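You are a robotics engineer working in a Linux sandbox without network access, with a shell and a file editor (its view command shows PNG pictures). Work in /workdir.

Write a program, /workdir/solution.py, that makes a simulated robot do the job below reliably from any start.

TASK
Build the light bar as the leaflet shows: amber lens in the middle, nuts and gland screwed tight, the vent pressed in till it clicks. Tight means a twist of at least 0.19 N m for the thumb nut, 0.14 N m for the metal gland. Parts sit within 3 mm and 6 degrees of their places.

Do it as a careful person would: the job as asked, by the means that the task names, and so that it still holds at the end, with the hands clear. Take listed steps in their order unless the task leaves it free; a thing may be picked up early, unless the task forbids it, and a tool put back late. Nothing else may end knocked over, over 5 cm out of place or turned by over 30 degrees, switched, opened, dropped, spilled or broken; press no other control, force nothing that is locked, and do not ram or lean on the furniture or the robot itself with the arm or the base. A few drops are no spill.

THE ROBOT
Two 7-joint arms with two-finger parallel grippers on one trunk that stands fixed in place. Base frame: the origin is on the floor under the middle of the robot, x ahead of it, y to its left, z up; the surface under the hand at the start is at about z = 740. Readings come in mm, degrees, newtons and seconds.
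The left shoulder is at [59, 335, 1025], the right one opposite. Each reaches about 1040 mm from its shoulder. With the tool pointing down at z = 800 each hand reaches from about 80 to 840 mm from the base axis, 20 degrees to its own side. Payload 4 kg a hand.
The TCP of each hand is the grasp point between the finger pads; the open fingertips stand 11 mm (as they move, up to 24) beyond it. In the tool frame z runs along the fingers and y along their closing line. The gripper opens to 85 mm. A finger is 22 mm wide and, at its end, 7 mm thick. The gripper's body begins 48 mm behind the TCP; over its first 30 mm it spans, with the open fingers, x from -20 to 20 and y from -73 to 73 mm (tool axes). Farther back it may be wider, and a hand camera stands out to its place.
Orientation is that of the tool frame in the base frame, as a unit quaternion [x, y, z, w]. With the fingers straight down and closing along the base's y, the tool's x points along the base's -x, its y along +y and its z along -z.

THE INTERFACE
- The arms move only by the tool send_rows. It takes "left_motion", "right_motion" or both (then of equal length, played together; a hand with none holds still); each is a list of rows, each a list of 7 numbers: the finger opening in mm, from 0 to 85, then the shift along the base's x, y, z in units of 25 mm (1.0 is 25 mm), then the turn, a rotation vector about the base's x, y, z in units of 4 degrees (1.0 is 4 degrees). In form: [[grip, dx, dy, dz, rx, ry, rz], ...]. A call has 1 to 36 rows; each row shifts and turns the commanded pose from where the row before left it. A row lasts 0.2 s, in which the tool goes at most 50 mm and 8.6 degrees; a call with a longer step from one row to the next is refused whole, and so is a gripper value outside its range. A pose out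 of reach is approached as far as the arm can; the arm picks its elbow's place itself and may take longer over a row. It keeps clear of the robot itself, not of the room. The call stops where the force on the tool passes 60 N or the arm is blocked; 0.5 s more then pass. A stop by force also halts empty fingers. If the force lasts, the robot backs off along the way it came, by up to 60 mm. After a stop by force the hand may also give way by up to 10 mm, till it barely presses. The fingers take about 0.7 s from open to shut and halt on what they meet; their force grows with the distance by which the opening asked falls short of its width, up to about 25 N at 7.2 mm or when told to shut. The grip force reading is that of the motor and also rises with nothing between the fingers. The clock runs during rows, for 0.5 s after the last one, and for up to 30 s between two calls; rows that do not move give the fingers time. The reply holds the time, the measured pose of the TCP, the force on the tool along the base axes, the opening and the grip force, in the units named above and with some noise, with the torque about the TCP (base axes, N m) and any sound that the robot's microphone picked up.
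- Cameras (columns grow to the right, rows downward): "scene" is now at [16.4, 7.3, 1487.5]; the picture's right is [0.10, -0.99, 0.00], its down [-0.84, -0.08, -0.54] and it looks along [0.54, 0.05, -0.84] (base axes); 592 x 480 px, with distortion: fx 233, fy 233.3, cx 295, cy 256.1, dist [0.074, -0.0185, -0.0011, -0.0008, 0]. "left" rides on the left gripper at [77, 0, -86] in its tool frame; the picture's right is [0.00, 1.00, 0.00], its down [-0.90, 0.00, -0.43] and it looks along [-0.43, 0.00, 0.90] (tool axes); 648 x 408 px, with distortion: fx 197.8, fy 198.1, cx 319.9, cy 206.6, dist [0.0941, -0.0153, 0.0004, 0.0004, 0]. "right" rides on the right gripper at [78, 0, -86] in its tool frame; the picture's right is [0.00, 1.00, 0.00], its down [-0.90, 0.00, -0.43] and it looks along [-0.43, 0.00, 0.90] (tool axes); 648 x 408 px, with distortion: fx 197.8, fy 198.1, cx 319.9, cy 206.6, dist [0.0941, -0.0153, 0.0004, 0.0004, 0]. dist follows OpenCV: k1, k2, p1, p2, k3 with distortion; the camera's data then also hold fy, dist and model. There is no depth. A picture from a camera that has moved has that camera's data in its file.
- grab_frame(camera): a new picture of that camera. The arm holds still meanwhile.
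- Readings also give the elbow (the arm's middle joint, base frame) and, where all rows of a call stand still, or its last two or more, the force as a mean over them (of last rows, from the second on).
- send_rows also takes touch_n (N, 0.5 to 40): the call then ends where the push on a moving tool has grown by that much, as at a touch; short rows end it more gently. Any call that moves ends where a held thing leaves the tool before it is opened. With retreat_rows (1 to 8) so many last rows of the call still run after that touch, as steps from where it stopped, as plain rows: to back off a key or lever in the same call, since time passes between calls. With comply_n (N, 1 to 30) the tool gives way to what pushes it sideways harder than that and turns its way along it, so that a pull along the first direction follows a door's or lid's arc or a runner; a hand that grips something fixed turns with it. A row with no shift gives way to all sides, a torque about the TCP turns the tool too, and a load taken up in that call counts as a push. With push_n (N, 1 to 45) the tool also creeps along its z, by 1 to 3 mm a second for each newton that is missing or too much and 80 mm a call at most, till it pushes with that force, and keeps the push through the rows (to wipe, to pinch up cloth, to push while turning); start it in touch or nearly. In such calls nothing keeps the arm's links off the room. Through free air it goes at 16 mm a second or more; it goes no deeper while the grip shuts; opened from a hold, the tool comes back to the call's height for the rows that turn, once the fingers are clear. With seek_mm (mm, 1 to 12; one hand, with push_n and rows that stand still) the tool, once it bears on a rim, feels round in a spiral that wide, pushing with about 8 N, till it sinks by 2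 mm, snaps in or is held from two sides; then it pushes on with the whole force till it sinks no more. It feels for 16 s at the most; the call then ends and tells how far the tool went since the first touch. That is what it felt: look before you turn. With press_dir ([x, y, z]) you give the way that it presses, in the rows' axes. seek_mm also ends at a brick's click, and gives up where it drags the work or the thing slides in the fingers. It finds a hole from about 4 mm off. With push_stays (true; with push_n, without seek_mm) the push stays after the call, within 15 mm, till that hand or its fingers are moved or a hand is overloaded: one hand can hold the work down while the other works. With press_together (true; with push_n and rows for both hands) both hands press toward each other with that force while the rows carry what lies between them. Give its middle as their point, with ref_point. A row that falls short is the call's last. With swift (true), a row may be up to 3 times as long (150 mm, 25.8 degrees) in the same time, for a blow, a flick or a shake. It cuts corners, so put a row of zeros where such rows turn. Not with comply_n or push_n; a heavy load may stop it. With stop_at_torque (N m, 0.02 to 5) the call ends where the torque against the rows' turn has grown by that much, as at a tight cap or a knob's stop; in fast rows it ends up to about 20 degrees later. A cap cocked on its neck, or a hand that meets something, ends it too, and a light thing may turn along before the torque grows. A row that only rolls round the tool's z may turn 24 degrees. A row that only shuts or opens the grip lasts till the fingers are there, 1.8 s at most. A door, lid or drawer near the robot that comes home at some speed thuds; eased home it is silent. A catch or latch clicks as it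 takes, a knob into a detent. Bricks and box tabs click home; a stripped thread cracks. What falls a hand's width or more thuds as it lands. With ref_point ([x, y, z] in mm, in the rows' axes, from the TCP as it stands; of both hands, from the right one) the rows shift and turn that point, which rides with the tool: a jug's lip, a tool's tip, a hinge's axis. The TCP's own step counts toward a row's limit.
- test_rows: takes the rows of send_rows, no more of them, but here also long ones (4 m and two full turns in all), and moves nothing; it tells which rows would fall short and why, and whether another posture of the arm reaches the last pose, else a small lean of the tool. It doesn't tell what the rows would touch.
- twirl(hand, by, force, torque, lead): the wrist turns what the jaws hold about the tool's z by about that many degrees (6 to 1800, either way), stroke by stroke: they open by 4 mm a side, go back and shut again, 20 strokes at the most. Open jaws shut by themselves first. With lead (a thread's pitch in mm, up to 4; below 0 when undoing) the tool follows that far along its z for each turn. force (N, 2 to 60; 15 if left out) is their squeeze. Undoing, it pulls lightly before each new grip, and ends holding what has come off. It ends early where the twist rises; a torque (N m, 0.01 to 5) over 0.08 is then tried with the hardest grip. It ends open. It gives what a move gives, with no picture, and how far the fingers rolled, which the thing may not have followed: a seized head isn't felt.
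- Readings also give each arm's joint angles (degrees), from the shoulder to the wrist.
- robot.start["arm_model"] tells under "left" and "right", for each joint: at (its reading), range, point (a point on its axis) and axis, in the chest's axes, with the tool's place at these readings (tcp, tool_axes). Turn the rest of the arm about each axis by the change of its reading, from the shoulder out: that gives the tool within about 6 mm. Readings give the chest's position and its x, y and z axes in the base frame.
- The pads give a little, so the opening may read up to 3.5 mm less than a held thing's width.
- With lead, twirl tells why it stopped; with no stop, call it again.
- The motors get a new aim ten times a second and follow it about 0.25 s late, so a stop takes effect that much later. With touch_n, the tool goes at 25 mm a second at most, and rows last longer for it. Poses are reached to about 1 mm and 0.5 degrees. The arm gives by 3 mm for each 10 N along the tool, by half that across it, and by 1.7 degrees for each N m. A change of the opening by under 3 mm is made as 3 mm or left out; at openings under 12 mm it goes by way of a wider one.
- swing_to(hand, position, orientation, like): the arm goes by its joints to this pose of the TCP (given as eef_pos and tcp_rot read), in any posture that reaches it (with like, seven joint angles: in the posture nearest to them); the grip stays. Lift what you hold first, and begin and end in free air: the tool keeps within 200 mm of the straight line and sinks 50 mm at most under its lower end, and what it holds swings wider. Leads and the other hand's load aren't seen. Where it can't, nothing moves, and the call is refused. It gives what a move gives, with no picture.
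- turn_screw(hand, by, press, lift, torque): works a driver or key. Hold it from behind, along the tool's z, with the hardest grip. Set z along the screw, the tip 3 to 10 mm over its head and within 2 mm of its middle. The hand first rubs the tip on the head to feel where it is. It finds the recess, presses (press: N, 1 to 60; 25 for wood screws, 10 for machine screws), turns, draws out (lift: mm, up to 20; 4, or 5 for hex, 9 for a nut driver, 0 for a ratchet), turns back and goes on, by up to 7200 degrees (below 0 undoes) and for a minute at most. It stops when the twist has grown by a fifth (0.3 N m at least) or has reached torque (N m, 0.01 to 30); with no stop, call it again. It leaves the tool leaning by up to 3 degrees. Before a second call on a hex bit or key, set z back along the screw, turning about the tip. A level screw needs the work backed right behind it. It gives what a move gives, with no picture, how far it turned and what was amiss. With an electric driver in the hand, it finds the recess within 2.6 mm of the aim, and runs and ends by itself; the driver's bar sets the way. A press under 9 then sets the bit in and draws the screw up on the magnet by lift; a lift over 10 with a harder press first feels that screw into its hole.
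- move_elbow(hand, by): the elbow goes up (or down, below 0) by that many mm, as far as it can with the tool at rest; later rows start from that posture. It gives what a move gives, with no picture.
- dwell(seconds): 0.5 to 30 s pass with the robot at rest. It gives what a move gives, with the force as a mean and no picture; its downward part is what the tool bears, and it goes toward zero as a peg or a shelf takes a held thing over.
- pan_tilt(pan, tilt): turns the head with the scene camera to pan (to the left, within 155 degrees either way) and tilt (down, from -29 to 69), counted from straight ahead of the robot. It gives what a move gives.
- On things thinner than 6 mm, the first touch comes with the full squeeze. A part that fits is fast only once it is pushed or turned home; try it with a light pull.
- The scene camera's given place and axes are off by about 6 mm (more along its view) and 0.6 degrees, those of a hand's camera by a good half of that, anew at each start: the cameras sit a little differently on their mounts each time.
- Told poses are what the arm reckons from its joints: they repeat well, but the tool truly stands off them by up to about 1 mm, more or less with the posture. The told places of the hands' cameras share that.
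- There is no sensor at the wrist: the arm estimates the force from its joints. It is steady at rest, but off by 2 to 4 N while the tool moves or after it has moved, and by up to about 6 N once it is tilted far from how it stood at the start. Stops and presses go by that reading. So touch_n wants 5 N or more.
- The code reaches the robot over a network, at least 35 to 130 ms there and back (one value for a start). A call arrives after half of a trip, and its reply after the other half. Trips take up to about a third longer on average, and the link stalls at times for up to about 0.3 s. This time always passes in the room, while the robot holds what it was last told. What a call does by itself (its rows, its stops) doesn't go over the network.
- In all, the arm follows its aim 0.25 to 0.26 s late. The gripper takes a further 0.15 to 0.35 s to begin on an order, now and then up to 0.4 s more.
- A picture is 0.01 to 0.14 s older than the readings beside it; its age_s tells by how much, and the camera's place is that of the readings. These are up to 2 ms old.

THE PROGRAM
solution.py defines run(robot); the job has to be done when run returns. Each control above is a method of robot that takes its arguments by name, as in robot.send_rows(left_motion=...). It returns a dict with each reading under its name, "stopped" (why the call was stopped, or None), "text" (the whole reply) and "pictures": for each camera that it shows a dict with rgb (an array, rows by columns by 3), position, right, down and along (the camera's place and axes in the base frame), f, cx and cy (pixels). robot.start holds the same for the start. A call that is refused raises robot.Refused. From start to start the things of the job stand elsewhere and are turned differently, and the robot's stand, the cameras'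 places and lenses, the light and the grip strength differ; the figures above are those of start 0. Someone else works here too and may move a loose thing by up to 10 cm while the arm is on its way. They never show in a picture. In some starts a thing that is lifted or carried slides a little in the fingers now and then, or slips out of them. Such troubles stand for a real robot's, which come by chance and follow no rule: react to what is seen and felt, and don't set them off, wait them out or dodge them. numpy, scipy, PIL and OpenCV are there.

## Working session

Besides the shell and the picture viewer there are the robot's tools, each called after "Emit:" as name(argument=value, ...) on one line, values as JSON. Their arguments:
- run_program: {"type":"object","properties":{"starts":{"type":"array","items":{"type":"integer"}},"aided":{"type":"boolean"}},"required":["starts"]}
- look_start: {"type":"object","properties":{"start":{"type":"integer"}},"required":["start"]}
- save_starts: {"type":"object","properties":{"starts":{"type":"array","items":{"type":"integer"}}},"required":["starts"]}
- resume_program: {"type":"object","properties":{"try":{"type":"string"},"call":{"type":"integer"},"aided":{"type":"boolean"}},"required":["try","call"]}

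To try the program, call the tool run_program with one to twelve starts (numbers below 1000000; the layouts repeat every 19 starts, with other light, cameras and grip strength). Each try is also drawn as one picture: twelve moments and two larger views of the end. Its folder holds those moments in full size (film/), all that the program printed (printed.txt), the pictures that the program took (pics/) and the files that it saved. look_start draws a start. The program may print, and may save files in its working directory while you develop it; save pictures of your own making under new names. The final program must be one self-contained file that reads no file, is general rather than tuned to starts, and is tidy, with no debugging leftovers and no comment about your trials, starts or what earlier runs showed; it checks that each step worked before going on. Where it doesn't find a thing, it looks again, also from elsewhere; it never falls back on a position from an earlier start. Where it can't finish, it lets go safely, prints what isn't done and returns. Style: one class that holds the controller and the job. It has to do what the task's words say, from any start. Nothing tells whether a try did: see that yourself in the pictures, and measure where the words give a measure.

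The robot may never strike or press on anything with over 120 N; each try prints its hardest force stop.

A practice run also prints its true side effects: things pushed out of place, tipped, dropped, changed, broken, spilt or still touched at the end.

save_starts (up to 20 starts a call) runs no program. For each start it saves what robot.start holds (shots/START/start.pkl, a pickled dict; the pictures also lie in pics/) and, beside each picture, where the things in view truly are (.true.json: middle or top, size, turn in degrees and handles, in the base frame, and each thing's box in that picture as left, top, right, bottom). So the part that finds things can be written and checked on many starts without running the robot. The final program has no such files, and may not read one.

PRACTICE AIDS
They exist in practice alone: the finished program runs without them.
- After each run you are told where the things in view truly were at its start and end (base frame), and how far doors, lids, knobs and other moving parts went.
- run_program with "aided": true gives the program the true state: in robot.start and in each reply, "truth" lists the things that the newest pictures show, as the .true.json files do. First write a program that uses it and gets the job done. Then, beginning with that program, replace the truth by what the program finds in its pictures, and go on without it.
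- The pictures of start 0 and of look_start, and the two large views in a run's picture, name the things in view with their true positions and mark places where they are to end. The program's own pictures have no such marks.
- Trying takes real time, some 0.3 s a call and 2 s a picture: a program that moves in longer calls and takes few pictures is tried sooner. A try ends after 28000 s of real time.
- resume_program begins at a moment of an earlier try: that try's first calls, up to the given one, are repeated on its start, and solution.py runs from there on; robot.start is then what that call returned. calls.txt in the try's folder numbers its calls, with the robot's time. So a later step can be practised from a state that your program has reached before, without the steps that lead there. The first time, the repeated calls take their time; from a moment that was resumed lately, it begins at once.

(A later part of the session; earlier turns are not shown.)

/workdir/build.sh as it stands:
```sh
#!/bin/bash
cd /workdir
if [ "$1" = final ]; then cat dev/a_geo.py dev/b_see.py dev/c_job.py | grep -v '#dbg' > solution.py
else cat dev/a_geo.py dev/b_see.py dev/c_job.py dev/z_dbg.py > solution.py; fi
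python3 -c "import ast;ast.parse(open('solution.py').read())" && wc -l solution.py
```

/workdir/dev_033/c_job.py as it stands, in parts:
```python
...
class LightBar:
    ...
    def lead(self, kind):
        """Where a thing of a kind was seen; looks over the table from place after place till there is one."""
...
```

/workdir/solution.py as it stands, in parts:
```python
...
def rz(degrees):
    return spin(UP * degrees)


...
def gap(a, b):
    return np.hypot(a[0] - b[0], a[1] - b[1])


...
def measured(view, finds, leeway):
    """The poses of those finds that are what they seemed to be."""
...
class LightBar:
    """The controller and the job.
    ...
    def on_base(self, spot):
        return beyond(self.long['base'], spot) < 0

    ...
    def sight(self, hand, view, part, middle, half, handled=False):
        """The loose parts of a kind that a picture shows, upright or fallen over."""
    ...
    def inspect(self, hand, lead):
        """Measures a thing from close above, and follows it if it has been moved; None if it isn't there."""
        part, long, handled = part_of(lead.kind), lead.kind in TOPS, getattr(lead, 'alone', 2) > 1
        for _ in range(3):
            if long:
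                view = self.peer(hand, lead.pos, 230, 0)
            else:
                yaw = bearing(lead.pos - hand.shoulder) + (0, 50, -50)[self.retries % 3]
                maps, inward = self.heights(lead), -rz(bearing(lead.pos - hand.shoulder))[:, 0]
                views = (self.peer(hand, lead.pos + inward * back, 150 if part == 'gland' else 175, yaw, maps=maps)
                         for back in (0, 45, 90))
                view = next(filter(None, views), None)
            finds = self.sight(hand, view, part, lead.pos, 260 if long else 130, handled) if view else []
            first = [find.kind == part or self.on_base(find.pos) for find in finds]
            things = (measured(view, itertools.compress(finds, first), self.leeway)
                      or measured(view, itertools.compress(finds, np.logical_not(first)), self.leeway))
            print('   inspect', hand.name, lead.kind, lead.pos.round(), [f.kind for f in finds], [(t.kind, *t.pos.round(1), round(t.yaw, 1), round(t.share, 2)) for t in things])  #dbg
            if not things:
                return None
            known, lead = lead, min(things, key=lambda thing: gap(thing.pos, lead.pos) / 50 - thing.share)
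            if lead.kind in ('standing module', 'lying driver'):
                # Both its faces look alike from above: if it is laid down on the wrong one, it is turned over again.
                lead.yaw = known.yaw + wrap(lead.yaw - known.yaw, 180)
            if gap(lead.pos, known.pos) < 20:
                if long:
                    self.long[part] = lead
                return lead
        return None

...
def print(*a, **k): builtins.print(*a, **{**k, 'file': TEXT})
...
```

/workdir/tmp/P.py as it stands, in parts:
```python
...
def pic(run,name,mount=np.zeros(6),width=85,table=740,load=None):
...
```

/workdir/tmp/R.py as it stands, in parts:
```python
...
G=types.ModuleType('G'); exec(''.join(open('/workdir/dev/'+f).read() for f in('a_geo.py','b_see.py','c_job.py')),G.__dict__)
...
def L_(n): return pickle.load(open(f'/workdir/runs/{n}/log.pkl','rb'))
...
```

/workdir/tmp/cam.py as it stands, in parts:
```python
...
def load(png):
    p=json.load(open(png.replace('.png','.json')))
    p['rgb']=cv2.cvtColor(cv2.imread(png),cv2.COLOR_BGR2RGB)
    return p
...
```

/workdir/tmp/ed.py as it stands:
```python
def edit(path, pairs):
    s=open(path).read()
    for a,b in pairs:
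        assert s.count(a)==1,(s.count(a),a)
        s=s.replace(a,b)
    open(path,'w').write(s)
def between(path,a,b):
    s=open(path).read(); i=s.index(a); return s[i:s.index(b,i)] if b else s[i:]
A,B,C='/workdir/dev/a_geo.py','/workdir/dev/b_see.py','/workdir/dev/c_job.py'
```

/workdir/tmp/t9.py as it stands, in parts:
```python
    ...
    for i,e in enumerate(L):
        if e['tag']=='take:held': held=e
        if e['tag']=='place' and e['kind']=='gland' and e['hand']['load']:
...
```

```bash
cd /workdir; sed -n '/STEP driver/,$p' runs/060_start142/dev.txt | cut -c1-330; cd tmp; cat > t2.py <<'EOF'
from R import *
L=L_('060_start142'); ims=[]
for i,e in enumerate(L):
    if e['tag'] in('inspect','take:held','shows') and e['hand']['table']!=740 and i>24:
        im=np.ascontiguousarray(e['view']['rgb'][...,::-1]); im=cv2.resize(im[60:320,174:474],(390,338),interpolation=cv2.INTER_CUBIC)
        t=[x['tilt'] for x in e['truth'] or [] if 'driver' in x['name']]
        cv2.putText(im,f"{i} {e['tag']} {t}",(3,16),0,.55,(0,255,0),2); ims.append(im)
ims=ims[-10:]
while len(ims)%5: ims.append(0*ims[0])
cv2.imwrite('a.png',np.vstack([np.hstack(ims[j:j+5]) for j in range(0,len(ims),5)]))
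EOF
python3 t2.py; sed -n 238,245p ../runs/058_start143/calls.txt | tr '\n' ';'; cd ..; ./build.sh; cat dev/z_resume.py >> solution.py; echo "SKIP, COUNT, MOST = 3, 1, 16" >> solution.py
```

```text
STEP driver [-104.1    0. ] 456
   [25 survey]   [26 survey]   [27 survey]   [28 <genexpr>]   inspect left driver [634. 485. 740.] ['lying driver', 'upturned driver', 'standing driver'] [('upturned driver', 628.3, 477.2, 739.8, 18.1, 0.83)]
   grasp left 18 z [ 0.  0. -1.] False 16.1
   took upturned driver err [ 0.6 -0.3  0.3] width 36.0
   [29 take:held]   [30 set_aside]   aside [440. 616. 740.] 30.0 30
   set down at [0.4 1.  0. ]
   [31 <genexpr>]   inspect left upturned driver [440. 616. 740.] ['lying driver', 'upturned driver', 'standing driver'] [('upturned driver', 440.0, 616.8, 739.8, 30.0, 0.84)]
   grasp left 30 z [-0.43 -0.25 -0.87] True 9.1
   took upturned driver err [-0.3  0.5 -0. ] width 36.0
   [32 take:held]   [33 set_aside]   aside [536. 688. 740.] 90.0 90
   set down at [-0.1 -0.1  0.7]
   [34 <genexpr>]   inspect left lying driver [536. 688. 740.] ['lying driver', 'upturned driver', 'standing driver'] [('lying driver', 535.6, 686.6, 739.8, 89.9, 0.79)]
   grasp left 90 z [-0.   -0.5  -0.87] True 11.8
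   took lying driver err [ 0.3  0.3 -0.4] width 36.0
   [35 take:held]   [36 set_aside]   aside [440. 616. 740.] 120.0 120
   set down at [0.2 0.  1.1]
   [37 <genexpr>]   inspect left driver [440. 616. 740.] ['driver', 'stray driver'] [('driver', 443.1, 609.3, 739.8, 28.5, 0.98)]
   grasp left 29 z [ 0.  0. -1.] True 1.3
   [38 take:hover]   hover [ 0.  -0.1  0. ] -0.4 1.0
   took driver err [ 0.1 -0.2 -0.2] width 26.7
   [39 take:held]   [40 locate]   base left [594.9  70.7 740.4] -89.03 0.89 182
   drop 4.0   [41 place] drop 4.0
   seat (0, 0) -0.3 err [ 0.3  0.2 -0.3] [ 0.1 -0.2 -0.2] 7.2
   [42 shows]   confirm [ 0.3 -0.2] 1.0
STEP gasket [-31.2   0. ] 660
The light bar is built.
238 451.4 s grab_frame;239 469.6 s test_rows;240 472.4 s send_rows;241 472.5 s grab_frame;242 479.9 s test_rows;243 482.5 s send_rows;244 482.6 s grab_frame;245 495.3 s test_rows;1371 solution.py
```

View /workdir/tmp/a.png

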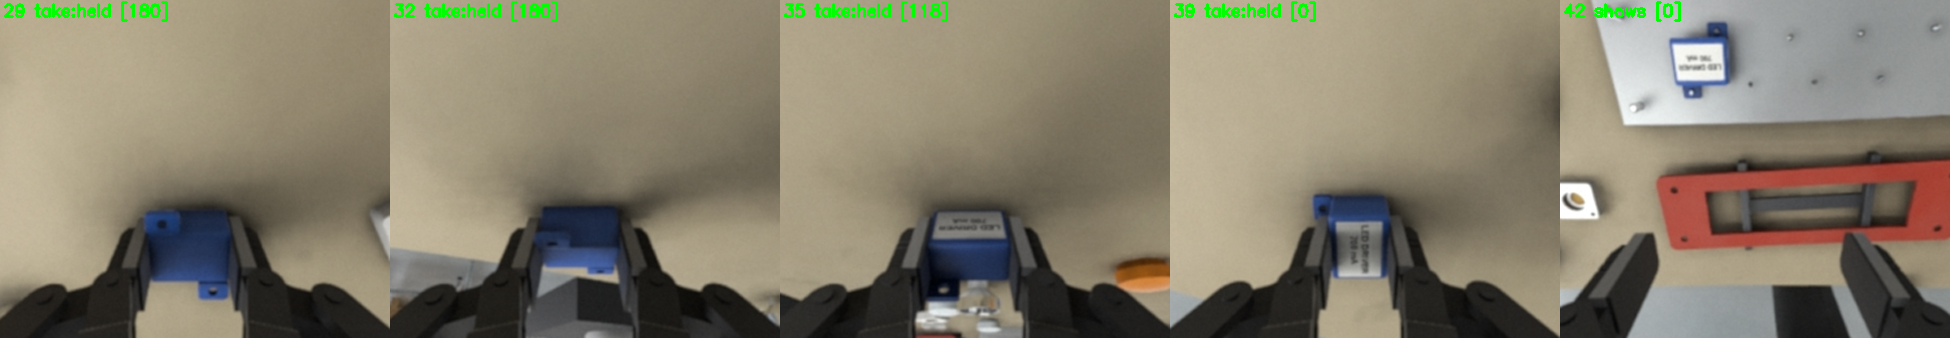

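Emit:
resume_program(try="058_start143", call=244, aided=true)

```text
start 143: the program ran to its end; ended at 727 s after 156 calls; force stops 0; side effects: none; picture: runs/061_start143/film.png
truly, at the start (base frame, mm): finned lamp base middle [611.0, -26.0, 759.0], turned -92.0 degrees; potted driver middle [726.0, 136.0, 751.0], turned -85.0 degrees; led module middle [467.0, 312.0, 744.0], turned 43.0 degrees; reflector cup middle [547.0, 215.0, 752.0], turned -180.0 degrees; flood lens middle [683.0, 280.0, 749.0], turned -143.0 degrees; led module middle [615.0, 340.0, 744.0], turned -81.0 degrees; reflector cup middle [566.0, 275.0, 752.0], turned 158.0 degrees; amber lens middle [534.0, 464.0, 749.0], turned 117.0 degrees; led module middle [890.0, 166.0, 744.0], turned 62.0 degrees; reflector cup middle [512.0, 381.0, 752.0], turned -162.0 degrees; flood lens middle [717.0, 201.0, 749.0], turned -174.0 degrees; lamp gasket middle [482.0, -27.0, 754.0], turned -90.0 degrees; lamp hood middle [772.0, -60.0, 761.0], turned -88.0 degrees; thumb nut middle [457.0, -263.0, 749.0], turned 173.0 degrees; thumb nut middle [581.0, -231.0, 749.0], turned -18.0 degrees; thumb nut middle [789.0, -248.0, 749.0], turned 162.0 degrees
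truly, at the end (base frame, mm): finned lamp base middle [611.0, -26.0, 759.0], turned -92.0 degrees; potted driver middle [615.0, 77.0, 775.0], turned -92.0 degrees; led module middle [614.0, 30.0, 768.0], turned -92.0 degrees; reflector cup middle [547.0, 215.0, 752.0], turned -180.0 degrees; flood lens middle [683.0, 280.0, 749.0], turned -143.0 degrees; led module middle [612.0, -17.0, 768.0], turned -92.0 degrees; reflector cup middle [566.0, 275.0, 752.0], turned 158.0 degrees; amber lens middle [534.0, 464.0, 749.0], turned 117.0 degrees; led module middle [610.0, -63.0, 768.0], turned -92.0 degrees; reflector cup middle [512.0, 381.0, 752.0], turned -162.0 degrees; flood lens middle [717.0, 201.0, 749.0], turned -174.0 degrees; lamp gasket middle [482.0, -27.0, 754.0], turned -90.0 degrees; lamp hood middle [772.0, -60.0, 761.0], turned -88.0 degrees; thumb nut middle [457.0, -263.0, 749.0], turned 173.0 degrees; thumb nut middle [581.0, -231.0, 749.0], turned -18.0 degrees; thumb nut middle [789.0, -248.0, 749.0], turned 162.0 degrees
0 setbacks; The light bar is built.
```

```bash
cd /workdir; sed -n '/STEP module/,$p' runs/061_start143/dev.txt | cut -c1-260; cd tmp; cat > e1.py <<'EOF'
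from ed import *
edit(C,[("""            first = [find.kind == part or self.on_base(find.pos) for find in finds]
            things = (measured(view, itertools.compress(finds, first), self.leeway)
                      or measured(view, itertools.compress(finds, np.logical_not(first)), self.leeway))
""","""            first, rest = [], []
            for find in sorted(finds, key=lambda find: gap(find.pos, lead.pos)):
                (first if find.kind == part or self.on_base(find.pos) else rest).append(find)
            things = measured(view, first, self.leeway) or measured(view, rest[:8], self.leeway)
""")])
EOF
python3 e1.py; cat > t1.py <<'EOF'
from P import *
import time,os
run='058_start143'
fs=sorted(glob.glob(f'/workdir/runs/{run}/pics/*.json'),key=lambda f:int(os.path.basename(f).split('_')[0]))
sv=[os.path.basename(f)[:-5] for f in fs if 'scene' not in f and 'true' not in f and int(os.path.basename(f).split('_')[0])>250 and json.load(open(f))['position'][2]>1050][:13]
job=G.LightBar.__new__(G.LightBar); job.long={'base':G.Item(kind='base',pos=np.array([611,-26,740.]),yaw=-92,rot=G.rz(-92)),'hood':G.Item(kind='hood',pos=np.array([772,-60,740.]),yaw=-88)}; job.done=[0]*3; job.leeway=.2
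leads=[]; t0=time.time()
for n in sv:
    v=pic(run,n)
    for f in job.sight(G.Item(table=740.),v,'module',v.pos,300):
        if all(G.gap(f.pos,o.pos)>25 for o in leads): leads.append(f)
print(len(sv),round(time.time()-t0),[(f.kind,*f.pos.round()[:2],round(f.alone,2)) for f in leads])
EOF
python3 t1.py; cd ..; ./build.sh final; awk 'length>120{print FILENAME": "FNR}' solution.py; grep -n -E "dbg|INJECT|RNG|truth|print\(" solution.py; python3 -c "import solution"; diff tmp/final_057.py solution.py
```

```text
STEP module [36.8  0. ] 636
   [26 <genexpr>]   inspect left module [957. 169. 740.] ['module', 'stray module'] [('module', 959.8, 167.9, 739.9, 65.3, 0.98)]
   grasp left -25 z [ 0.64 -0.3  -0.71] False 22.7
   [27 take:hover]   hover [-0.1 -0.3  0. ] 0.0 1.0
   took module err [ 0.2 -0.5  0.4] width 38.1
   [28 take:held]   [29 set_aside]   aside [656. 424. 740.] 30.0 -60
   set down at [ 0.4  0.1 -0.4]
   [30 <genexpr>]   inspect left module [656. 424. 740.] ['module', 'standing module', 'standing module', 'standing module', 'stray module'] [('module', 656.2, 423.8, 739.9, 30.2, 1.0)]
   grasp left 30 z [ 0.  0. -1.] True 1.7
   [31 take:hover]   hover [0.  0.1 0. ] 0.1 0.98
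   took module err [-0.6  0.4 -0.4] width 38.1
   [32 take:held]   [33 locate]   base left [611.2 -26.1 740.4] -91.86 0.9 186
   drop 0.0   [34 place] drop 0.0
   seat (0, 0) -0.1 err [ 0.1 -0.1 -0.1] [ 0.2 -0.2 -0.1] 6.3
   [35 shows]   confirm [-0.   0.1] 1.0
STEP gasket [-31.2   0. ] 723
The light bar is built.
13 8 [('module', 959.0, 163.0, 0.83), ('module', 964.0, 477.0, 0.03), ('module', 985.0, 403.0, 0.02), ('module', 913.0, -235.0, 0.0), ('module', 959.0, -49.0, 0.01), ('module', 942.0, -133.0, 0.02), ('module', 921.0, -74.0, 0.11), ('module', 902.0, -278.0, 0.01), ('stray module', 604.0, -27.0, 0.5)]
1303 solution.py
1286:                print('Setback:', why)
1299:        print('Not done: ' + ', '.join(step.kind for step in self.todo) if self.todo else 'The light bar is built.')
131a132,136
> def draped(edge, x, z):
>     """An edge that is laid over a ridge with these heights along x."""
>     return Item(**{**vars(edge), 'points': edge.points + np.outer(np.interp(edge.points[:, 0], x, z), UP)})
> 
> 
207a213,214
> EARS = [(18.3, 11.), (-18.3, -11.)]
> ALL_BLUE = {(-2, 20): [('blue', .7, 1)], (-24, -18): [('blue', 0, .1)]}
285c292
< # Parts that have fallen over. tilt: how far. then: the pose that they are turned into next.
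---
> # Parts that have fallen over. tilt: how far. then: the pose that they are turned into next, by 90 degrees at most.
312c319,326
<                                    *(ring(1.9, 9.2, LIGHT, (at, at)) for at in (14, -14))])}
---
>                                    *(ring(1.9, 9.2, LIGHT, (at, at)) for at in (14, -14))]),
>     'lying driver': Item(size=(31., 35.6, 22.), period=360, share=.62, tilt=120, then='driver', looks=ALL_BLUE,
>                          edges=[draped(frame(31, 35.6, 0, WARM, 2, 2), (-15.5, -4.6, 15.5), (9, 33.3, 24.4))]),
>     'upturned driver': Item(size=(26.6, 35.6, 22.), period=360, share=.6, tilt=180, then='lying driver', looks=ALL_BLUE,
>                             edges=[frame(26.6, 35.6, 22, WARM), *(frame(10, 14, 22, WARM, 1.5, at=at) for at in EARS),
>                                    *(ring(2.2, 22, -WARM, at) for at in EARS)]),
>     'standing driver': Item(size=(26.6, 22., 35.6), period=360, share=.72, tilt=270, then='upturned driver',
>                             looks=ALL_BLUE, edges=[frame(26.6, 22, 35.6, WARM)])}
317c331,333
< # How high the middle of a part's head is above the table; a module is let go from a little higher.
---
> # Poses that look like many other things: they get no leeway, and are looked for only where a part was handled.
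> PLAIN = ('standing module', 'upturned module')
> # How high the middle of a part's head is above the table; a module or the driver is let go from a little higher.
320c336,337
<          'module': 11., 'standing module': 19., 'upturned module': 4.6}
---
>          'module': 11., 'standing module': 19., 'upturned module': 4.6,
>          'driver': 19.5, 'lying driver': 16.7, 'upturned driver': 11., 'standing driver': 22.}
446a464,471
> def measure_blue(view, thing):
>     """The pose of a driver that has fallen over, starting from the middle of its colour."""
>     top = UP * KINDS[thing.kind].size[2]
>     image, _, points = rectify(view, thing.pos + top, (40, 40), 1.)
>     middle = np.vstack([points[classes(image, 1.)['blue']], thing.pos + top]).mean(0)
>     return measure(view, Item(kind=thing.kind, pos=middle - top, yaw=0.))
> 
> 
477a503
>             **{kind: measure_blue for kind, spec in FALLEN.items() if spec.looks is ALL_BLUE},
480c506,507
<     return [thing for thing in things if thing.share > KINDS[thing.kind].share * (1 - leeway)]
---
>     return [thing for thing in things
>             if thing.share > KINDS[thing.kind].share * (1 if thing.kind in PLAIN else 1 - leeway)]
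603c630
<         turn = spec.tilt - getattr(KINDS[kind], 'tilt', 0)
---
>         turn = min(90, spec.tilt - getattr(KINDS[kind], 'tilt', 0))
823c850
<             heights[beyond(thing, GROUND) < dict(driver=13, gasket=25, hood=25).get(thing.kind, 6)] = 0
---
>             heights[beyond(thing, GROUND) < dict(driver=13, gasket=25, hood=25).get(part_of(thing.kind), 6)] = 0
838c865
<     def sight(self, hand, view, part, middle, half):
---
>     def sight(self, hand, view, part, middle, half, handled=False):
841c868,869
<         kinds = [kind for kind in KINDS if part_of(kind) == part and KINDS[kind].looks]
---
>         kinds = [kind for kind in KINDS if part_of(kind) == part and KINDS[kind].looks
>                  and (handled or kind not in PLAIN)]
871c899
<         part, long = part_of(lead.kind), lead.kind in TOPS
---
>         part, long, handled = part_of(lead.kind), lead.kind in TOPS, getattr(lead, 'alone', 2) > 1
877,881c905,913
<                 view = self.peer(hand, lead.pos, 150 if part == 'gland' else 175, yaw, maps=self.heights(lead))
<             finds = self.sight(hand, view, part, lead.pos, 260 if long else 130) if view else []
<             first = [find.kind == part or self.on_base(find.pos) for find in finds]
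<             things = (measured(view, itertools.compress(finds, first), self.leeway)
<                       or measured(view, itertools.compress(finds, np.logical_not(first)), self.leeway))
---
>                 maps, inward = self.heights(lead), -rz(bearing(lead.pos - hand.shoulder))[:, 0]
>                 views = (self.peer(hand, lead.pos + inward * back, 150 if part == 'gland' else 175, yaw, maps=maps)
>                          for back in (0, 45, 90))
>                 view = next(filter(None, views), None)
>             finds = self.sight(hand, view, part, lead.pos, 260 if long else 130, handled) if view else []
>             first, rest = [], []
>             for find in sorted(finds, key=lambda find: gap(find.pos, lead.pos)):
>                 (first if find.kind == part or self.on_base(find.pos) else rest).append(find)
>             things = measured(view, first, self.leeway) or measured(view, rest[:8], self.leeway)
884,885c916,917
<             known, lead = lead.yaw, min(things, key=lambda thing: gap(thing.pos, lead.pos) / 50 - thing.share)
<             if lead.kind == 'standing module':
---
>             known, lead = lead, min(things, key=lambda thing: gap(thing.pos, lead.pos) / 50 - thing.share)
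>             if lead.kind in ('standing module', 'lying driver'):
887,888c919,920
<                 lead.yaw = known + wrap(lead.yaw - known, 180)
<             if gap(lead.pos, view.pos) < 20:
---
>                 lead.yaw = known.yaw + wrap(lead.yaw - known.yaw, 180)
>             if gap(lead.pos, known.pos) < 20:
900c932
<                            and all(gap(lead.pos, spot) > 15 for spot in tried)]:
---
>                            and all(gap(lead.pos, other.pos) > 15 for other in tried)]:
904c936
<                 tried.append(lead.pos)
---
>                 tried.append(lead)
905a938
>         self.leads += [lead for lead in tried if lead.alone > 1]
```

```bash
cd /workdir; cp solution.py tmp/final_062.py; rm -rf dev_062; cp -r dev dev_062
```

```text
(no output)
```

Emit:
run_program(starts=[151,152,153,154,155,156,157,158,159,160,161,162])

```text
start 151: the program ran to its end; ended at 1983 s after 962 calls; force stops 0; side effects: none; picture: runs/062_start151/film.png
truly, at the start (base frame, mm): finned lamp base middle [598.0, -37.0, 759.0], turned -90.0 degrees; potted driver middle [555.0, 462.0, 751.0], turned 86.0 degrees; led module middle [439.0, 332.0, 744.0], turned 138.0 degrees; reflector cup middle [353.0, 240.0, 752.0], turned -117.0 degrees; flood lens middle [592.0, 379.0, 749.0], turned 29.0 degrees; led module middle [494.0, 242.0, 744.0], turned -87.0 degrees; reflector cup middle [604.0, 266.0, 752.0], turned 174.0 degrees; amber lens middle [676.0, 278.0, 749.0], turned 75.0 degrees; led module middle [679.0, 185.0, 744.0], turned 107.0 degrees; reflector cup middle [518.0, 335.0, 752.0], turned -10.0 degrees; flood lens middle [403.0, 166.0, 749.0], turned -78.0 degrees; lamp gasket middle [475.0, -65.0,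 754.0], turned -85.0 degrees; lamp hood middle [732.0, -124.0, 761.0], turned -87.0 degrees; thumb nut middle [645.0, -457.0, 749.0], turned -96.0 degrees; thumb nut middle [431.0, -261.0, 749.0], turned 88.0 degrees; thumb nut middle [693.0, -450.0, 749.0], turned 104.0 degrees
truly, at the end (base frame, mm): finned lamp base middle [597.0, -37.0, 759.0], turned -91.0 degrees; potted driver middle [599.0, 67.0, 775.0], turned -91.0 degrees; led module middle [598.0, -26.0, 768.0], turned 89.0 degrees; reflector cup middle [597.0, -74.0, 778.0], turned -177.0 degrees; flood lens middle [597.0, -74.0, 794.0], turned -32.0 degrees; led module middle [598.0, 21.0, 768.0], turned -91.0 degrees; reflector cup middle [598.0, -27.0, 778.0], turned 114.0 degrees; amber lens middle [598.0, -27.0, 794.0], turned 0.0 degrees; led module middle [597.0, -73.0, 768.0], turned 89.0 degrees; reflector cup middle [598.0, 20.0, 778.0], turned -70.0 degrees; flood lens middle [598.0, 21.0, 794.0], turned -138.0 degrees; lamp gasket middle [598.0, -5.0, 766.0], turned -91.0 degrees; lamp hood middle [598.0, -6.0, 789.0], turned -91.0 degrees; thumb nut middle [628.0, 119.0, 782.0], turned -88.0 degrees; thumb nut middle [572.0, 120.0, 782.0], turned -148.0 degrees; thumb nut middle [624.0, -131.0, 782.0], turned -113.0 degrees
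Setback: the module has moved
The light bar is built.

start 152: the program ran to its end; ended at 1831 s after 902 calls; force stops 0; side effects: none; picture: runs/062_start152/film.png
truly, at the start (base frame, mm): finned lamp base middle [542.0, 15.0, 759.0], turned -92.0 degrees; potted driver middle [710.0, 231.0, 751.0], turned 23.0 degrees; led module middle [573.0, 434.0, 744.0], turned -170.0 degrees; reflector cup middle [638.0, 340.0, 752.0], turned -138.0 degrees; flood lens middle [558.0, 344.0, 749.0], turned -5.0 degrees; led module middle [475.0, 490.0, 744.0], turned 105.0 degrees; reflector cup middle [445.0, 236.0, 752.0], turned 176.0 degrees; amber lens middle [398.0, 379.0, 749.0], turned -50.0 degrees; led module middle [360.0, 303.0, 744.0], turned -23.0 degrees; reflector cup middle [636.0, 168.0, 752.0], turned -6.0 degrees; flood lens middle [642.0, 231.0, 749.0], turned 12.0 degrees; lamp gasket middle [411.0, -29.0, 754.0], turned -84.0 degrees; lamp hood middle [686.0, -16.0, 761.0], turned -90.0 degrees; thumb nut middle [618.0, -224.0, 749.0], turned -94.0 degrees; thumb nut middle [717.0, -227.0, 749.0], turned -122.0 degrees; thumb nut middle [317.0, -128.0, 749.0], turned 158.0 degrees
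truly, at the end (base frame, mm): finned lamp base middle [541.0, 15.0, 759.0], turned -92.0 degrees; potted driver middle [543.0, 119.0, 775.0], turned -92.0 degrees; led module middle [542.0, 72.0, 768.0], turned 88.0 degrees; reflector cup middle [541.0, 25.0, 778.0], turned 161.0 degrees; flood lens middle [542.0, 72.0, 794.0], turned -97.0 degrees; led module middle [539.0, -22.0, 768.0], turned -91.0 degrees; reflector cup middle [542.0, 72.0, 778.0], turned 100.0 degrees; amber lens middle [541.0, 25.0, 794.0], turned -142.0 degrees; led module middle [541.0, 25.0, 768.0], turned -92.0 degrees; reflector cup middle [539.0, -22.0, 778.0], turned -82.0 degrees; flood lens middle [539.0, -22.0, 794.0], turned -64.0 degrees; lamp gasket middle [542.0, 46.0, 766.0], turned -92.0 degrees; lamp hood middle [542.0, 46.0, 789.0], turned -92.0 degrees; thumb nut middle [566.0, -80.0, 782.0], turned 18.0 degrees; thumb nut middle [517.0, 172.0, 782.0], turned 3.0 degrees; thumb nut middle [573.0, 170.0, 782.0], turned -119.0 degrees
The light bar is built.

start 153: the program ran to its end; ended at 1749 s after 876 calls; force stops 0; side effects: none; picture: runs/062_start153/film.png
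truly, at the start (base frame, mm): finned lamp base middle [514.0, -127.0, 759.0], turned -87.0 degrees; potted driver middle [462.0, 346.0, 751.0], turned 51.0 degrees; led module middle [407.0, 222.0, 744.0], turned -4.0 degrees; reflector cup middle [568.0, 207.0, 752.0], turned 96.0 degrees; flood lens middle [677.0, 226.0, 749.0], turned -121.0 degrees; led module middle [445.0, 126.0, 744.0], turned -180.0 degrees; reflector cup middle [637.0, 41.0, 752.0], turned 87.0 degrees; amber lens middle [495.0, 231.0, 749.0], turned 41.0 degrees; led module middle [364.0, 142.0, 744.0], turned -47.0 degrees; reflector cup middle [345.0, 305.0, 752.0], turned -13.0 degrees; flood lens middle [623.0, 136.0, 749.0], turned 79.0 degrees; lamp gasket middle [389.0, -68.0, 754.0], turned -87.0 degrees; lamp hood middle [646.0, -220.0, 761.0], turned -89.0 degrees; thumb nut middle [382.0, -331.0, 749.0], turned -141.0 degrees; thumb nut middle [486.0, -478.0, 749.0], turned 0.0 degrees; thumb nut middle [393.0, -471.0, 749.0], turned 167.0 degrees
truly, at the end (base frame, mm): finned lamp base middle [513.0, -127.0, 759.0], turned -87.0 degrees; potted driver middle [508.0, -23.0, 775.0], turned -87.0 degrees; led module middle [515.0, -164.0, 768.0], turned -87.0 degrees; reflector cup middle [515.0, -165.0, 778.0], turned 39.0 degrees; flood lens middle [516.0, -165.0, 794.0], turned -178.0 degrees; led module middle [510.0, -70.0, 768.0], turned 93.0 degrees; reflector cup middle [513.0, -118.0, 778.0], turned 30.0 degrees; amber lens middle [513.0, -118.0, 794.0], turned -31.0 degrees; led module middle [513.0, -117.0, 768.0], turned -87.0 degrees; reflector cup middle [510.0, -71.0, 778.0], turned 140.0 degrees; flood lens middle [510.0, -71.0, 794.0], turned 7.0 degrees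; lamp gasket middle [512.0, -97.0, 766.0], turned -87.0 degrees; lamp hood middle [512.0, -97.0, 789.0], turned -87.0 degrees; thumb nut middle [534.0, 30.0, 782.0], turned -51.0 degrees; thumb nut middle [478.0, 27.0, 782.0], turned 153.0 degrees; thumb nut middle [546.0, -220.0, 782.0], turned 130.0 degrees
The light bar is built.

start 154: the program ran to its end; ended at 2039 s after 988 calls; force stops 0; side effects: none; picture: runs/062_start154/film.png
truly, at the start (base frame, mm): finned lamp base middle [573.0, -106.0, 759.0], turned -84.0 degrees; potted driver middle [681.0, 202.0, 751.0], turned 68.0 degrees; led module middle [466.0, 363.0, 744.0], turned 151.0 degrees; reflector cup middle [648.0, 128.0, 752.0], turned 37.0 degrees; flood lens middle [676.0, 340.0, 749.0], turned 177.0 degrees; led module middle [421.0, 210.0, 744.0], turned -113.0 degrees; reflector cup middle [754.0, 157.0, 752.0], turned 43.0 degrees; amber lens middle [492.0, 179.0, 749.0], turned -171.0 degrees; led module middle [469.0, 291.0, 744.0], turned 180.0 degrees; reflector cup middle [378.0, 85.0, 752.0], turned -93.0 degrees; flood lens middle [579.0, 128.0, 749.0], turned 87.0 degrees; lamp gasket middle [425.0, -137.0, 754.0], turned -92.0 degrees; lamp hood middle [695.0, -107.0, 761.0], turned -90.0 degrees; thumb nut middle [507.0, -538.0, 749.0], turned 108.0 degrees; thumb nut middle [393.0, -433.0, 749.0], turned 88.0 degrees; thumb nut middle [444.0, -353.0, 749.0], turned 142.0 degrees
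truly, at the end (base frame, mm): finned lamp base middle [574.0, -105.0, 759.0], turned -84.0 degrees; potted driver middle [563.0, -2.0, 775.0], turned -84.0 degrees; led module middle [568.0, -49.0, 768.0], turned 96.0 degrees; reflector cup middle [573.0, -96.0, 778.0], turned -35.0 degrees; flood lens middle [576.0, -143.0, 794.0], turned 93.0 degrees; led module middle [577.0, -142.0, 768.0], turned 96.0 degrees; reflector cup middle [568.0, -49.0, 778.0], turned -27.0 degrees; amber lens middle [573.0, -96.0, 794.0], turned 115.0 degrees; led module middle [572.0, -96.0, 768.0], turned 96.0 degrees; flood lens middle [568.0, -49.0, 794.0], turned 42.0 degrees; lamp gasket middle [571.0, -75.0, 766.0], turned -84.0 degrees; lamp hood middle [571.0, -75.0, 789.0], turned -84.0 degrees; thumb nut middle [611.0, -196.0, 782.0], turned 93.0 degrees; thumb nut middle [555.0, -202.0, 782.0], turned -166.0 degrees; thumb nut middle [530.0, 47.0, 782.0], turned -77.0 degrees; thumb nut middle [586.0, 53.0, 782.0], turned 8.0 degrees
Setback: the left hand was stopped: stopped in row 3 (left hand): the held thing left the tool; the commanded pose is now the measured one
The light bar is built.

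start 155: the program ran to its end; ended at 1867 s after 931 calls; force stops 0; side effects: none; picture: runs/062_start155/film.png
truly, at the start (base frame, mm): finned lamp base middle [631.0, -92.0, 759.0], turned -84.0 degrees; potted driver middle [780.0, 151.0, 751.0], turned 113.0 degrees; led module middle [494.0, 163.0, 744.0], turned 169.0 degrees; reflector cup middle [483.0, 247.0, 752.0], turned -52.0 degrees; flood lens middle [630.0, 280.0, 749.0], turned -140.0 degrees; led module middle [498.0, 343.0, 744.0], turned 79.0 degrees; reflector cup middle [656.0, 383.0, 752.0], turned -68.0 degrees; amber lens middle [811.0, 251.0, 749.0], turned 157.0 degrees; led module middle [485.0, 93.0, 744.0], turned 135.0 degrees; reflector cup middle [631.0, 209.0, 752.0], turned 39.0 degrees; flood lens middle [636.0, 137.0, 749.0], turned -60.0 degrees; lamp gasket middle [492.0, -164.0, 754.0], turned -87.0 degrees; lamp hood middle [775.0, -66.0, 761.0], turned -92.0 degrees; thumb nut middle [445.0, -398.0, 749.0], turned 151.0 degrees; thumb nut middle [750.0, -310.0, 749.0], turned -49.0 degrees; thumb nut middle [496.0, -347.0, 749.0], turned -105.0 degrees
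truly, at the end (base frame, mm): finned lamp base middle [631.0, -91.0, 759.0], turned -83.0 degrees; potted driver middle [619.0, 12.0, 775.0], turned 97.0 degrees; led module middle [624.0, -35.0, 768.0], turned 97.0 degrees; reflector cup middle [625.0, -35.0, 778.0], turned -106.0 degrees; flood lens middle [635.0, -128.0, 794.0], turned 167.0 degrees; led module middle [635.0, -128.0, 768.0], turned -83.0 degrees; reflector cup middle [629.0, -82.0, 778.0], turned -135.0 degrees; amber lens middle [629.0, -82.0, 794.0], turned 104.0 degrees; led module middle [629.0, -81.0, 768.0], turned 97.0 degrees; flood lens middle [624.0, -35.0, 794.0], turned -83.0 degrees; lamp gasket middle [627.0, -60.0, 766.0], turned -83.0 degrees; lamp hood middle [627.0, -60.0, 789.0], turned -83.0 degrees; thumb nut middle [669.0, -181.0, 782.0], turned 123.0 degrees; thumb nut middle [641.0, 67.0, 782.0], turned 54.0 degrees; thumb nut middle [585.0, 61.0, 782.0], turned 38.0 degrees; thumb nut middle [614.0, -188.0, 782.0], turned -178.0 degrees
The light bar is built.

start 156: the program ran to its end; ended at 2021 s after 1002 calls; force stops 0; side effects: none; picture: runs/062_start156/film.png
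truly, at the start (base frame, mm): finned lamp base middle [575.0, -2.0, 759.0], turned -90.0 degrees; potted driver middle [499.0, 218.0, 751.0], turned 42.0 degrees; led module middle [423.0, 364.0, 744.0], turned -90.0 degrees; reflector cup middle [588.0, 373.0, 752.0], turned 95.0 degrees; flood lens middle [525.0, 370.0, 749.0], turned 26.0 degrees; led module middle [460.0, 292.0, 744.0], turned -101.0 degrees; reflector cup middle [705.0, 285.0, 752.0], turned -45.0 degrees; amber lens middle [535.0, 509.0, 749.0], turned -128.0 degrees; led module middle [416.0, 193.0, 744.0], turned 14.0 degrees; reflector cup middle [776.0, 395.0, 752.0], turned 89.0 degrees; flood lens middle [599.0, 227.0, 749.0], turned -92.0 degrees; lamp gasket middle [457.0, 9.0, 754.0], turned -94.0 degrees; lamp hood middle [701.0, 37.0, 761.0], turned 90.0 degrees; thumb nut middle [490.0, -207.0, 749.0], turned 144.0 degrees; thumb nut middle [500.0, -387.0, 749.0], turned 99.0 degrees; thumb nut middle [537.0, -320.0, 749.0], turned -105.0 degrees
truly, at the end (base frame, mm): finned lamp base middle [576.0, 0.0, 759.0], turned -90.0 degrees; potted driver middle [576.0, 103.0, 775.0], turned -90.0 degrees; led module middle [575.0, -37.0, 768.0], turned 90.0 degrees; flood lens middle [576.0, 56.0, 794.0], turned -64.0 degrees; led module middle [576.0, 9.0, 768.0], turned 90.0 degrees; amber lens middle [576.0, 9.0, 794.0], turned 127.0 degrees; led module middle [576.0, 56.0, 768.0], turned -90.0 degrees; flood lens middle [575.0, -37.0, 794.0], turned -122.0 degrees; lamp gasket middle [576.0, 31.0, 766.0], turned -90.0 degrees; lamp hood middle [577.0, 31.0, 789.0], turned 90.0 degrees; thumb nut middle [603.0, -95.0, 782.0], turned -112.0 degrees; thumb nut middle [549.0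, 156.0, 782.0], turned -139.0 degrees; thumb nut middle [605.0, 155.0, 782.0], turned 55.0 degrees; thumb nut middle [547.0, -94.0, 782.0], turned -131.0 degrees; metal gland middle [595.0, -148.0, 774.0], turned -179.0 degrees; breather vent middle [553.0, -147.0, 767.0], turned -173.0 degrees
Setback: the gland is not where it was seen
The light bar is built.

start 157: the program ran to its end; ended at 1945 s after 1014 calls; force stops 0; side effects: none; picture: runs/062_start157/film.png
truly, at the start (base frame, mm): finned lamp base middle [613.0, 21.0, 759.0], turned -92.0 degrees; potted driver middle [698.0, 276.0, 751.0], turned -107.0 degrees; led module middle [560.0, 346.0, 744.0], turned 169.0 degrees; reflector cup middle [805.0, 274.0, 752.0], turned 1.0 degrees; flood lens middle [562.0, 497.0, 749.0], turned -116.0 degrees; led module middle [458.0, 413.0, 744.0], turned -130.0 degrees; reflector cup middle [546.0, 268.0, 752.0], turned 89.0 degrees; amber lens middle [727.0, 444.0, 749.0], turned 13.0 degrees; led module middle [898.0, 193.0, 744.0], turned -158.0 degrees; reflector cup middle [457.0, 180.0, 752.0], turned 104.0 degrees; flood lens middle [633.0, 247.0, 749.0], turned -85.0 degrees; lamp gasket middle [494.0, -4.0, 754.0], turned -94.0 degrees; lamp hood middle [727.0, 26.0, 761.0], turned -93.0 degrees; thumb nut middle [763.0, -172.0, 749.0], turned 158.0 degrees; thumb nut middle [446.0, -227.0, 749.0], turned -25.0 degrees; thumb nut middle [755.0, -253.0, 749.0], turned -62.0 degrees
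truly, at the end (base frame, mm): finned lamp base middle [614.0, 23.0, 759.0], turned -92.0 degrees; potted driver middle [619.0, 127.0, 775.0], turned 87.0 degrees; led module middle [615.0, 33.0, 768.0], turned 87.0 degrees; flood lens middle [617.0, 81.0, 794.0], turned 137.0 degrees; led module middle [617.0, 80.0, 768.0], turned 88.0 degrees; amber lens middle [616.0, 33.0, 794.0], turned -94.0 degrees; led module middle [612.0, -14.0, 768.0], turned 88.0 degrees; flood lens middle [612.0, -15.0, 794.0], turned -117.0 degrees; lamp gasket middle [616.0, 54.0, 766.0], turned -93.0 degrees; lamp hood middle [616.0, 53.0, 789.0], turned -92.0 degrees; thumb nut middle [582.0, -70.0, 782.0], turned -127.0 degrees; thumb nut middle [638.0, -72.0, 782.0], turned 91.0 degrees; thumb nut middle [593.0, 180.0, 782.0], turned -40.0 degrees; thumb nut middle [649.0, 178.0, 782.0], turned -28.0 degrees; metal gland middle [628.0, -125.0, 774.0], turned -5.0 degrees; breather vent middle [586.0, -123.0, 767.0], turned -142.0 degrees
The light bar is built.

start 158: the program ran to its end; ended at 2344 s after 1215 calls; force stops 0; side effects: none; picture: runs/062_start158/film.png
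truly, at the start (base frame, mm): finned lamp base middle [637.0, -51.0, 759.0], turned -89.0 degrees; potted driver middle [790.0, 219.0, 751.0], turned -110.0 degrees; led module middle [528.0, 420.0, 744.0], turned 126.0 degrees; reflector cup middle [512.0, 108.0, 752.0], turned -98.0 degrees; flood lens middle [559.0, 207.0, 749.0], turned -96.0 degrees; led module middle [455.0, 342.0, 744.0], turned -129.0 degrees; reflector cup middle [526.0, 320.0, 752.0], turned 40.0 degrees; amber lens middle [694.0, 401.0, 749.0], turned 170.0 degrees; led module middle [683.0, 180.0, 744.0], turned -116.0 degrees; reflector cup middle [716.0, 269.0, 752.0], turned -39.0 degrees; flood lens middle [834.0, 147.0, 749.0], turned -159.0 degrees; lamp gasket middle [504.0, -93.0, 754.0], turned -88.0 degrees; lamp hood middle [799.0, -82.0, 761.0], turned -96.0 degrees; thumb nut middle [536.0, -266.0, 749.0], turned 92.0 degrees; thumb nut middle [500.0, -380.0, 749.0], turned 36.0 degrees; thumb nut middle [419.0, -139.0, 749.0], turned 80.0 degrees
truly, at the end (base frame, mm): finned lamp base middle [637.0, -51.0, 759.0], turned -90.0 degrees; potted driver middle [637.0, 53.0, 775.0], turned -90.0 degrees; led module middle [637.0, -41.0, 768.0], turned 90.0 degrees; reflector cup middle [637.0, -41.0, 778.0], turned -158.0 degrees; flood lens middle [638.0, -88.0, 794.0], turned -113.0 degrees; led module middle [636.0, 6.0, 768.0], turned 90.0 degrees; reflector cup middle [636.0, 6.0, 778.0], turned -45.0 degrees; amber lens middle [637.0, -42.0, 794.0], turned 80.0 degrees; led module middle [637.0, -88.0, 768.0], turned 90.0 degrees; reflector cup middle [638.0, -88.0, 778.0], turned -115.0 degrees; flood lens middle [636.0, 6.0, 794.0], turned 126.0 degrees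; lamp gasket middle [637.0, -20.0, 766.0], turned -90.0 degrees; lamp hood middle [637.0, -20.0, 789.0], turned -90.0 degrees; thumb nut middle [609.0, -145.0, 782.0], turned 172.0 degrees; thumb nut middle [665.0, -144.0, 782.0], turned -20.0 degrees; thumb nut middle [664.0, 106.0, 782.0], turned -22.0 degrees
Setback: the left hand was stopped: stopped in row 7 (left hand): the held thing left the tool; the commanded pose is now the measured one
Setback: the flood is not between the fingers
Setback: the flood does not go into its place
The light bar is built.

start 159: the program ran to its end; ended at 1805 s after 849 calls; force stops 0; side effects: none; picture: runs/062_start159/film.png
truly, at the start (base frame, mm): finned lamp base middle [561.0, -27.0, 759.0], turned -93.0 degrees; potted driver middle [404.0, 168.0, 751.0], turned 122.0 degrees; led module middle [467.0, 353.0, 744.0], turned -140.0 degrees; reflector cup middle [429.0, 429.0, 752.0], turned -69.0 degrees; flood lens middle [726.0, 335.0, 749.0], turned -120.0 degrees; led module middle [419.0, 279.0, 744.0], turned 24.0 degrees; reflector cup middle [709.0, 414.0, 752.0], turned 160.0 degrees; amber lens middle [709.0, 239.0, 749.0], turned -66.0 degrees; led module middle [644.0, 311.0, 744.0], turned -20.0 degrees; reflector cup middle [531.0, 261.0, 752.0], turned -35.0 degrees; flood lens middle [488.0, 195.0, 749.0], turned 20.0 degrees; lamp gasket middle [438.0, -46.0, 754.0], turned -90.0 degrees; lamp hood middle [709.0, 44.0, 761.0], turned 94.0 degrees; thumb nut middle [410.0, -344.0, 749.0], turned 94.0 degrees; thumb nut middle [415.0, -418.0, 749.0], turned 177.0 degrees; thumb nut middle [760.0, -412.0, 749.0], turned -128.0 degrees
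truly, at the end (base frame, mm): finned lamp base middle [561.0, -28.0, 759.0], turned -93.0 degrees; potted driver middle [566.0, 75.0, 775.0], turned 87.0 degrees; led module middle [564.0, 29.0, 768.0], turned 87.0 degrees; flood lens middle [559.0, -66.0, 794.0], turned 145.0 degrees; led module middle [559.0, -65.0, 768.0], turned -93.0 degrees; amber lens middle [562.0, -18.0, 794.0], turned -144.0 degrees; led module middle [562.0, -18.0, 768.0], turned -93.0 degrees; flood lens middle [564.0, 28.0, 794.0], turned -42.0 degrees; lamp gasket middle [563.0, 2.0, 766.0], turned -93.0 degrees; lamp hood middle [563.0, 2.0, 789.0], turned 87.0 degrees; thumb nut middle [542.0, 129.0, 782.0], turned -116.0 degrees; thumb nut middle [528.0, -121.0, 782.0], turned -75.0 degrees; thumb nut middle [584.0, -124.0, 782.0], turned 1.0 degrees; thumb nut middle [597.0, 126.0, 782.0], turned -41.0 degrees; metal gland middle [573.0, -176.0, 774.0], turned -169.0 degrees; breather vent middle [531.0, -174.0, 767.0], turned 75.0 degrees
The light bar is built.

start 160: the program ran to its end; ended at 1849 s after 884 calls; force stops 0; side effects: none; picture: runs/062_start160/film.png
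truly, at the start (base frame, mm): finned lamp base middle [600.0, -10.0, 759.0], turned -88.0 degrees; potted driver middle [484.0, 525.0, 751.0], turned 160.0 degrees; led module middle [410.0, 419.0, 744.0], turned 164.0 degrees; reflector cup middle [634.0, 397.0, 752.0], turned 60.0 degrees; flood lens middle [612.0, 497.0, 749.0], turned -99.0 degrees; led module middle [616.0, 268.0, 744.0], turned -18.0 degrees; reflector cup middle [603.0, 332.0, 752.0], turned -105.0 degrees; amber lens middle [491.0, 386.0, 749.0], turned -1.0 degrees; led module middle [476.0, 205.0, 744.0], turned -99.0 degrees; reflector cup middle [781.0, 278.0, 752.0], turned 148.0 degrees; flood lens middle [448.0, 276.0, 749.0], turned -105.0 degrees; lamp gasket middle [482.0, -11.0, 754.0], turned -90.0 degrees; lamp hood middle [707.0, 18.0, 761.0], turned -90.0 degrees; thumb nut middle [456.0, -307.0, 749.0], turned 171.0 degrees; thumb nut middle [708.0, -193.0, 749.0], turned -127.0 degrees; thumb nut middle [377.0, -38.0, 749.0], turned 82.0 degrees
truly, at the end (base frame, mm): finned lamp base middle [600.0, -10.0, 759.0], turned -89.0 degrees; potted driver middle [598.0, 94.0, 775.0], turned 91.0 degrees; led module middle [600.0, 0.0, 768.0], turned 91.0 degrees; reflector cup middle [601.0, -47.0, 778.0], turned 1.0 degrees; flood lens middle [601.0, -47.0, 794.0], turned 158.0 degrees; led module middle [599.0, 47.0, 768.0], turned -88.0 degrees; reflector cup middle [600.0, 0.0, 778.0], turned -163.0 degrees; amber lens middle [600.0, 0.0, 794.0], turned -89.0 degrees; led module middle [601.0, -47.0, 768.0], turned -89.0 degrees; reflector cup middle [600.0, 47.0, 778.0], turned 75.0 degrees; flood lens middle [599.0, 47.0, 794.0], turned -179.0 degrees; lamp gasket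 middle [600.0, 22.0, 766.0], turned -89.0 degrees; lamp hood middle [600.0, 21.0, 789.0], turned -89.0 degrees; thumb nut middle [631.0, -103.0, 782.0], turned -64.0 degrees; thumb nut middle [575.0, -104.0, 782.0], turned -49.0 degrees; thumb nut middle [625.0, 147.0, 782.0], turned 177.0 degrees
The light bar is built.

start 161: the program ran to its end; ended at 2104 s after 1027 calls; force stops 0; side effects: none; picture: runs/062_start161/film.png
truly, at the start (base frame, mm): finned lamp base middle [595.0, 71.0, 759.0], turned -89.0 degrees; potted driver middle [677.0, 499.0, 751.0], turned -60.0 degrees; led module middle [473.0, 313.0, 744.0], turned 179.0 degrees; reflector cup middle [839.0, 318.0, 752.0], turned 91.0 degrees; flood lens middle [507.0, 487.0, 749.0], turned 82.0 degrees; led module middle [668.0, 373.0, 744.0], turned 140.0 degrees; reflector cup middle [400.0, 373.0, 752.0], turned 85.0 degrees; amber lens middle [662.0, 605.0, 749.0], turned -100.0 degrees; led module middle [479.0, 387.0, 744.0], turned -150.0 degrees; reflector cup middle [542.0, 555.0, 752.0], turned 14.0 degrees; flood lens middle [563.0, 330.0, 749.0], turned 62.0 degrees; lamp gasket middle [466.0, 88.0, 754.0], turned -87.0 degrees; lamp hood middle [715.0, 136.0, 761.0], turned -89.0 degrees; thumb nut middle [424.0, -167.0, 749.0], turned 57.0 degrees; thumb nut middle [733.0, -146.0, 749.0], turned -171.0 degrees; thumb nut middle [685.0, -84.0, 749.0], turned 34.0 degrees
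truly, at the end (base frame, mm): finned lamp base middle [596.0, 73.0, 759.0], turned -89.0 degrees; potted driver middle [594.0, 176.0, 775.0], turned -89.0 degrees; led module middle [596.0, 36.0, 768.0], turned 90.0 degrees; reflector cup middle [594.0, 129.0, 778.0], turned 17.0 degrees; flood lens middle [597.0, 35.0, 794.0], turned -11.0 degrees; led module middle [595.0, 83.0, 768.0], turned 91.0 degrees; reflector cup middle [595.0, 82.0, 778.0], turned -4.0 degrees; amber lens middle [595.0, 82.0, 794.0], turned 141.0 degrees; led module middle [594.0, 129.0, 768.0], turned 91.0 degrees; reflector cup middle [597.0, 36.0, 778.0], turned -73.0 degrees; flood lens middle [595.0, 129.0, 794.0], turned -27.0 degrees; lamp gasket middle [595.0, 103.0, 766.0], turned -89.0 degrees; lamp hood middle [595.0, 103.0, 789.0], turned -89.0 degrees; thumb nut middle [565.0, 228.0, 782.0], turned 49.0 degrees; thumb nut middle [625.0, -21.0, 782.0], turned -96.0 degrees; thumb nut middle [569.0, -22.0, 782.0], turned 106.0 degrees
Setback: the flood is not between the fingers
Setback: the right hand was stopped: stopped in row 5 (right hand): the held thing left the tool; the commanded pose is now the measured one
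The light bar is built.

start 162: the program ran to its end; ended at 2014 s after 1037 calls; force stops 0; side effects: none; picture: runs/062_start162/film.png
truly, at the start (base frame, mm): finned lamp base middle [611.0, -26.0, 759.0], turned -92.0 degrees; potted driver middle [726.0, 136.0, 751.0], turned -85.0 degrees; led module middle [467.0, 312.0, 744.0], turned 43.0 degrees; reflector cup middle [547.0, 215.0, 752.0], turned -180.0 degrees; flood lens middle [683.0, 279.0, 749.0], turned -143.0 degrees; led module middle [615.0, 340.0, 744.0], turned -82.0 degrees; reflector cup middle [566.0, 275.0, 752.0], turned 158.0 degrees; amber lens middle [534.0, 464.0, 749.0], turned 117.0 degrees; led module middle [890.0, 165.0, 744.0], turned 62.0 degrees; reflector cup middle [513.0, 381.0, 752.0], turned -162.0 degrees; flood lens middle [717.0, 201.0, 749.0], turned -174.0 degrees; lamp gasket middle [482.0, -27.0, 754.0], turned -90.0 degrees; lamp hood middle [772.0, -60.0, 761.0], turned -88.0 degrees; thumb nut middle [457.0, -263.0, 749.0], turned 173.0 degrees; thumb nut middle [581.0, -232.0, 749.0], turned -18.0 degrees; thumb nut middle [789.0, -248.0, 749.0], turned 162.0 degrees
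truly, at the end (base frame, mm): finned lamp base middle [608.0, -27.0, 759.0], turned -92.0 degrees; potted driver middle [613.0, 77.0, 775.0], turned -92.0 degrees; led module middle [611.0, 30.0, 768.0], turned -93.0 degrees; flood lens middle [607.0, -64.0, 794.0], turned 155.0 degrees; led module middle [608.0, -17.0, 768.0], turned -93.0 degrees; amber lens middle [609.0, -17.0, 794.0], turned -36.0 degrees; led module middle [606.0, -64.0, 768.0], turned -93.0 degrees; reflector cup middle [611.0, 30.0, 778.0], turned 135.0 degrees; flood lens middle [611.0, 30.0, 794.0], turned 122.0 degrees; lamp gasket middle [609.0, 4.0, 766.0], turned -92.0 degrees; lamp hood middle [609.0, 4.0, 789.0], turned -93.0 degrees; thumb nut middle [576.0, -120.0, 782.0], turned -125.0 degrees; thumb nut middle [642.0, 128.0, 782.0], turned 71.0 degrees; thumb nut middle [587.0, 130.0, 782.0], turned -92.0 degrees; thumb nut middle [632.0, -122.0, 782.0], turned 64.0 degrees; metal gland middle [622.0, -175.0, 774.0], turned -16.0 degrees
Setback: the left hand was stopped: stopped in row 4 (left hand): the held thing left the tool; the commanded pose is now the measured one
Setback: the right hand was stopped: stopped in row 1 (right hand): the held thing left the tool; the commanded pose is now the measured one
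The light bar is built.
```

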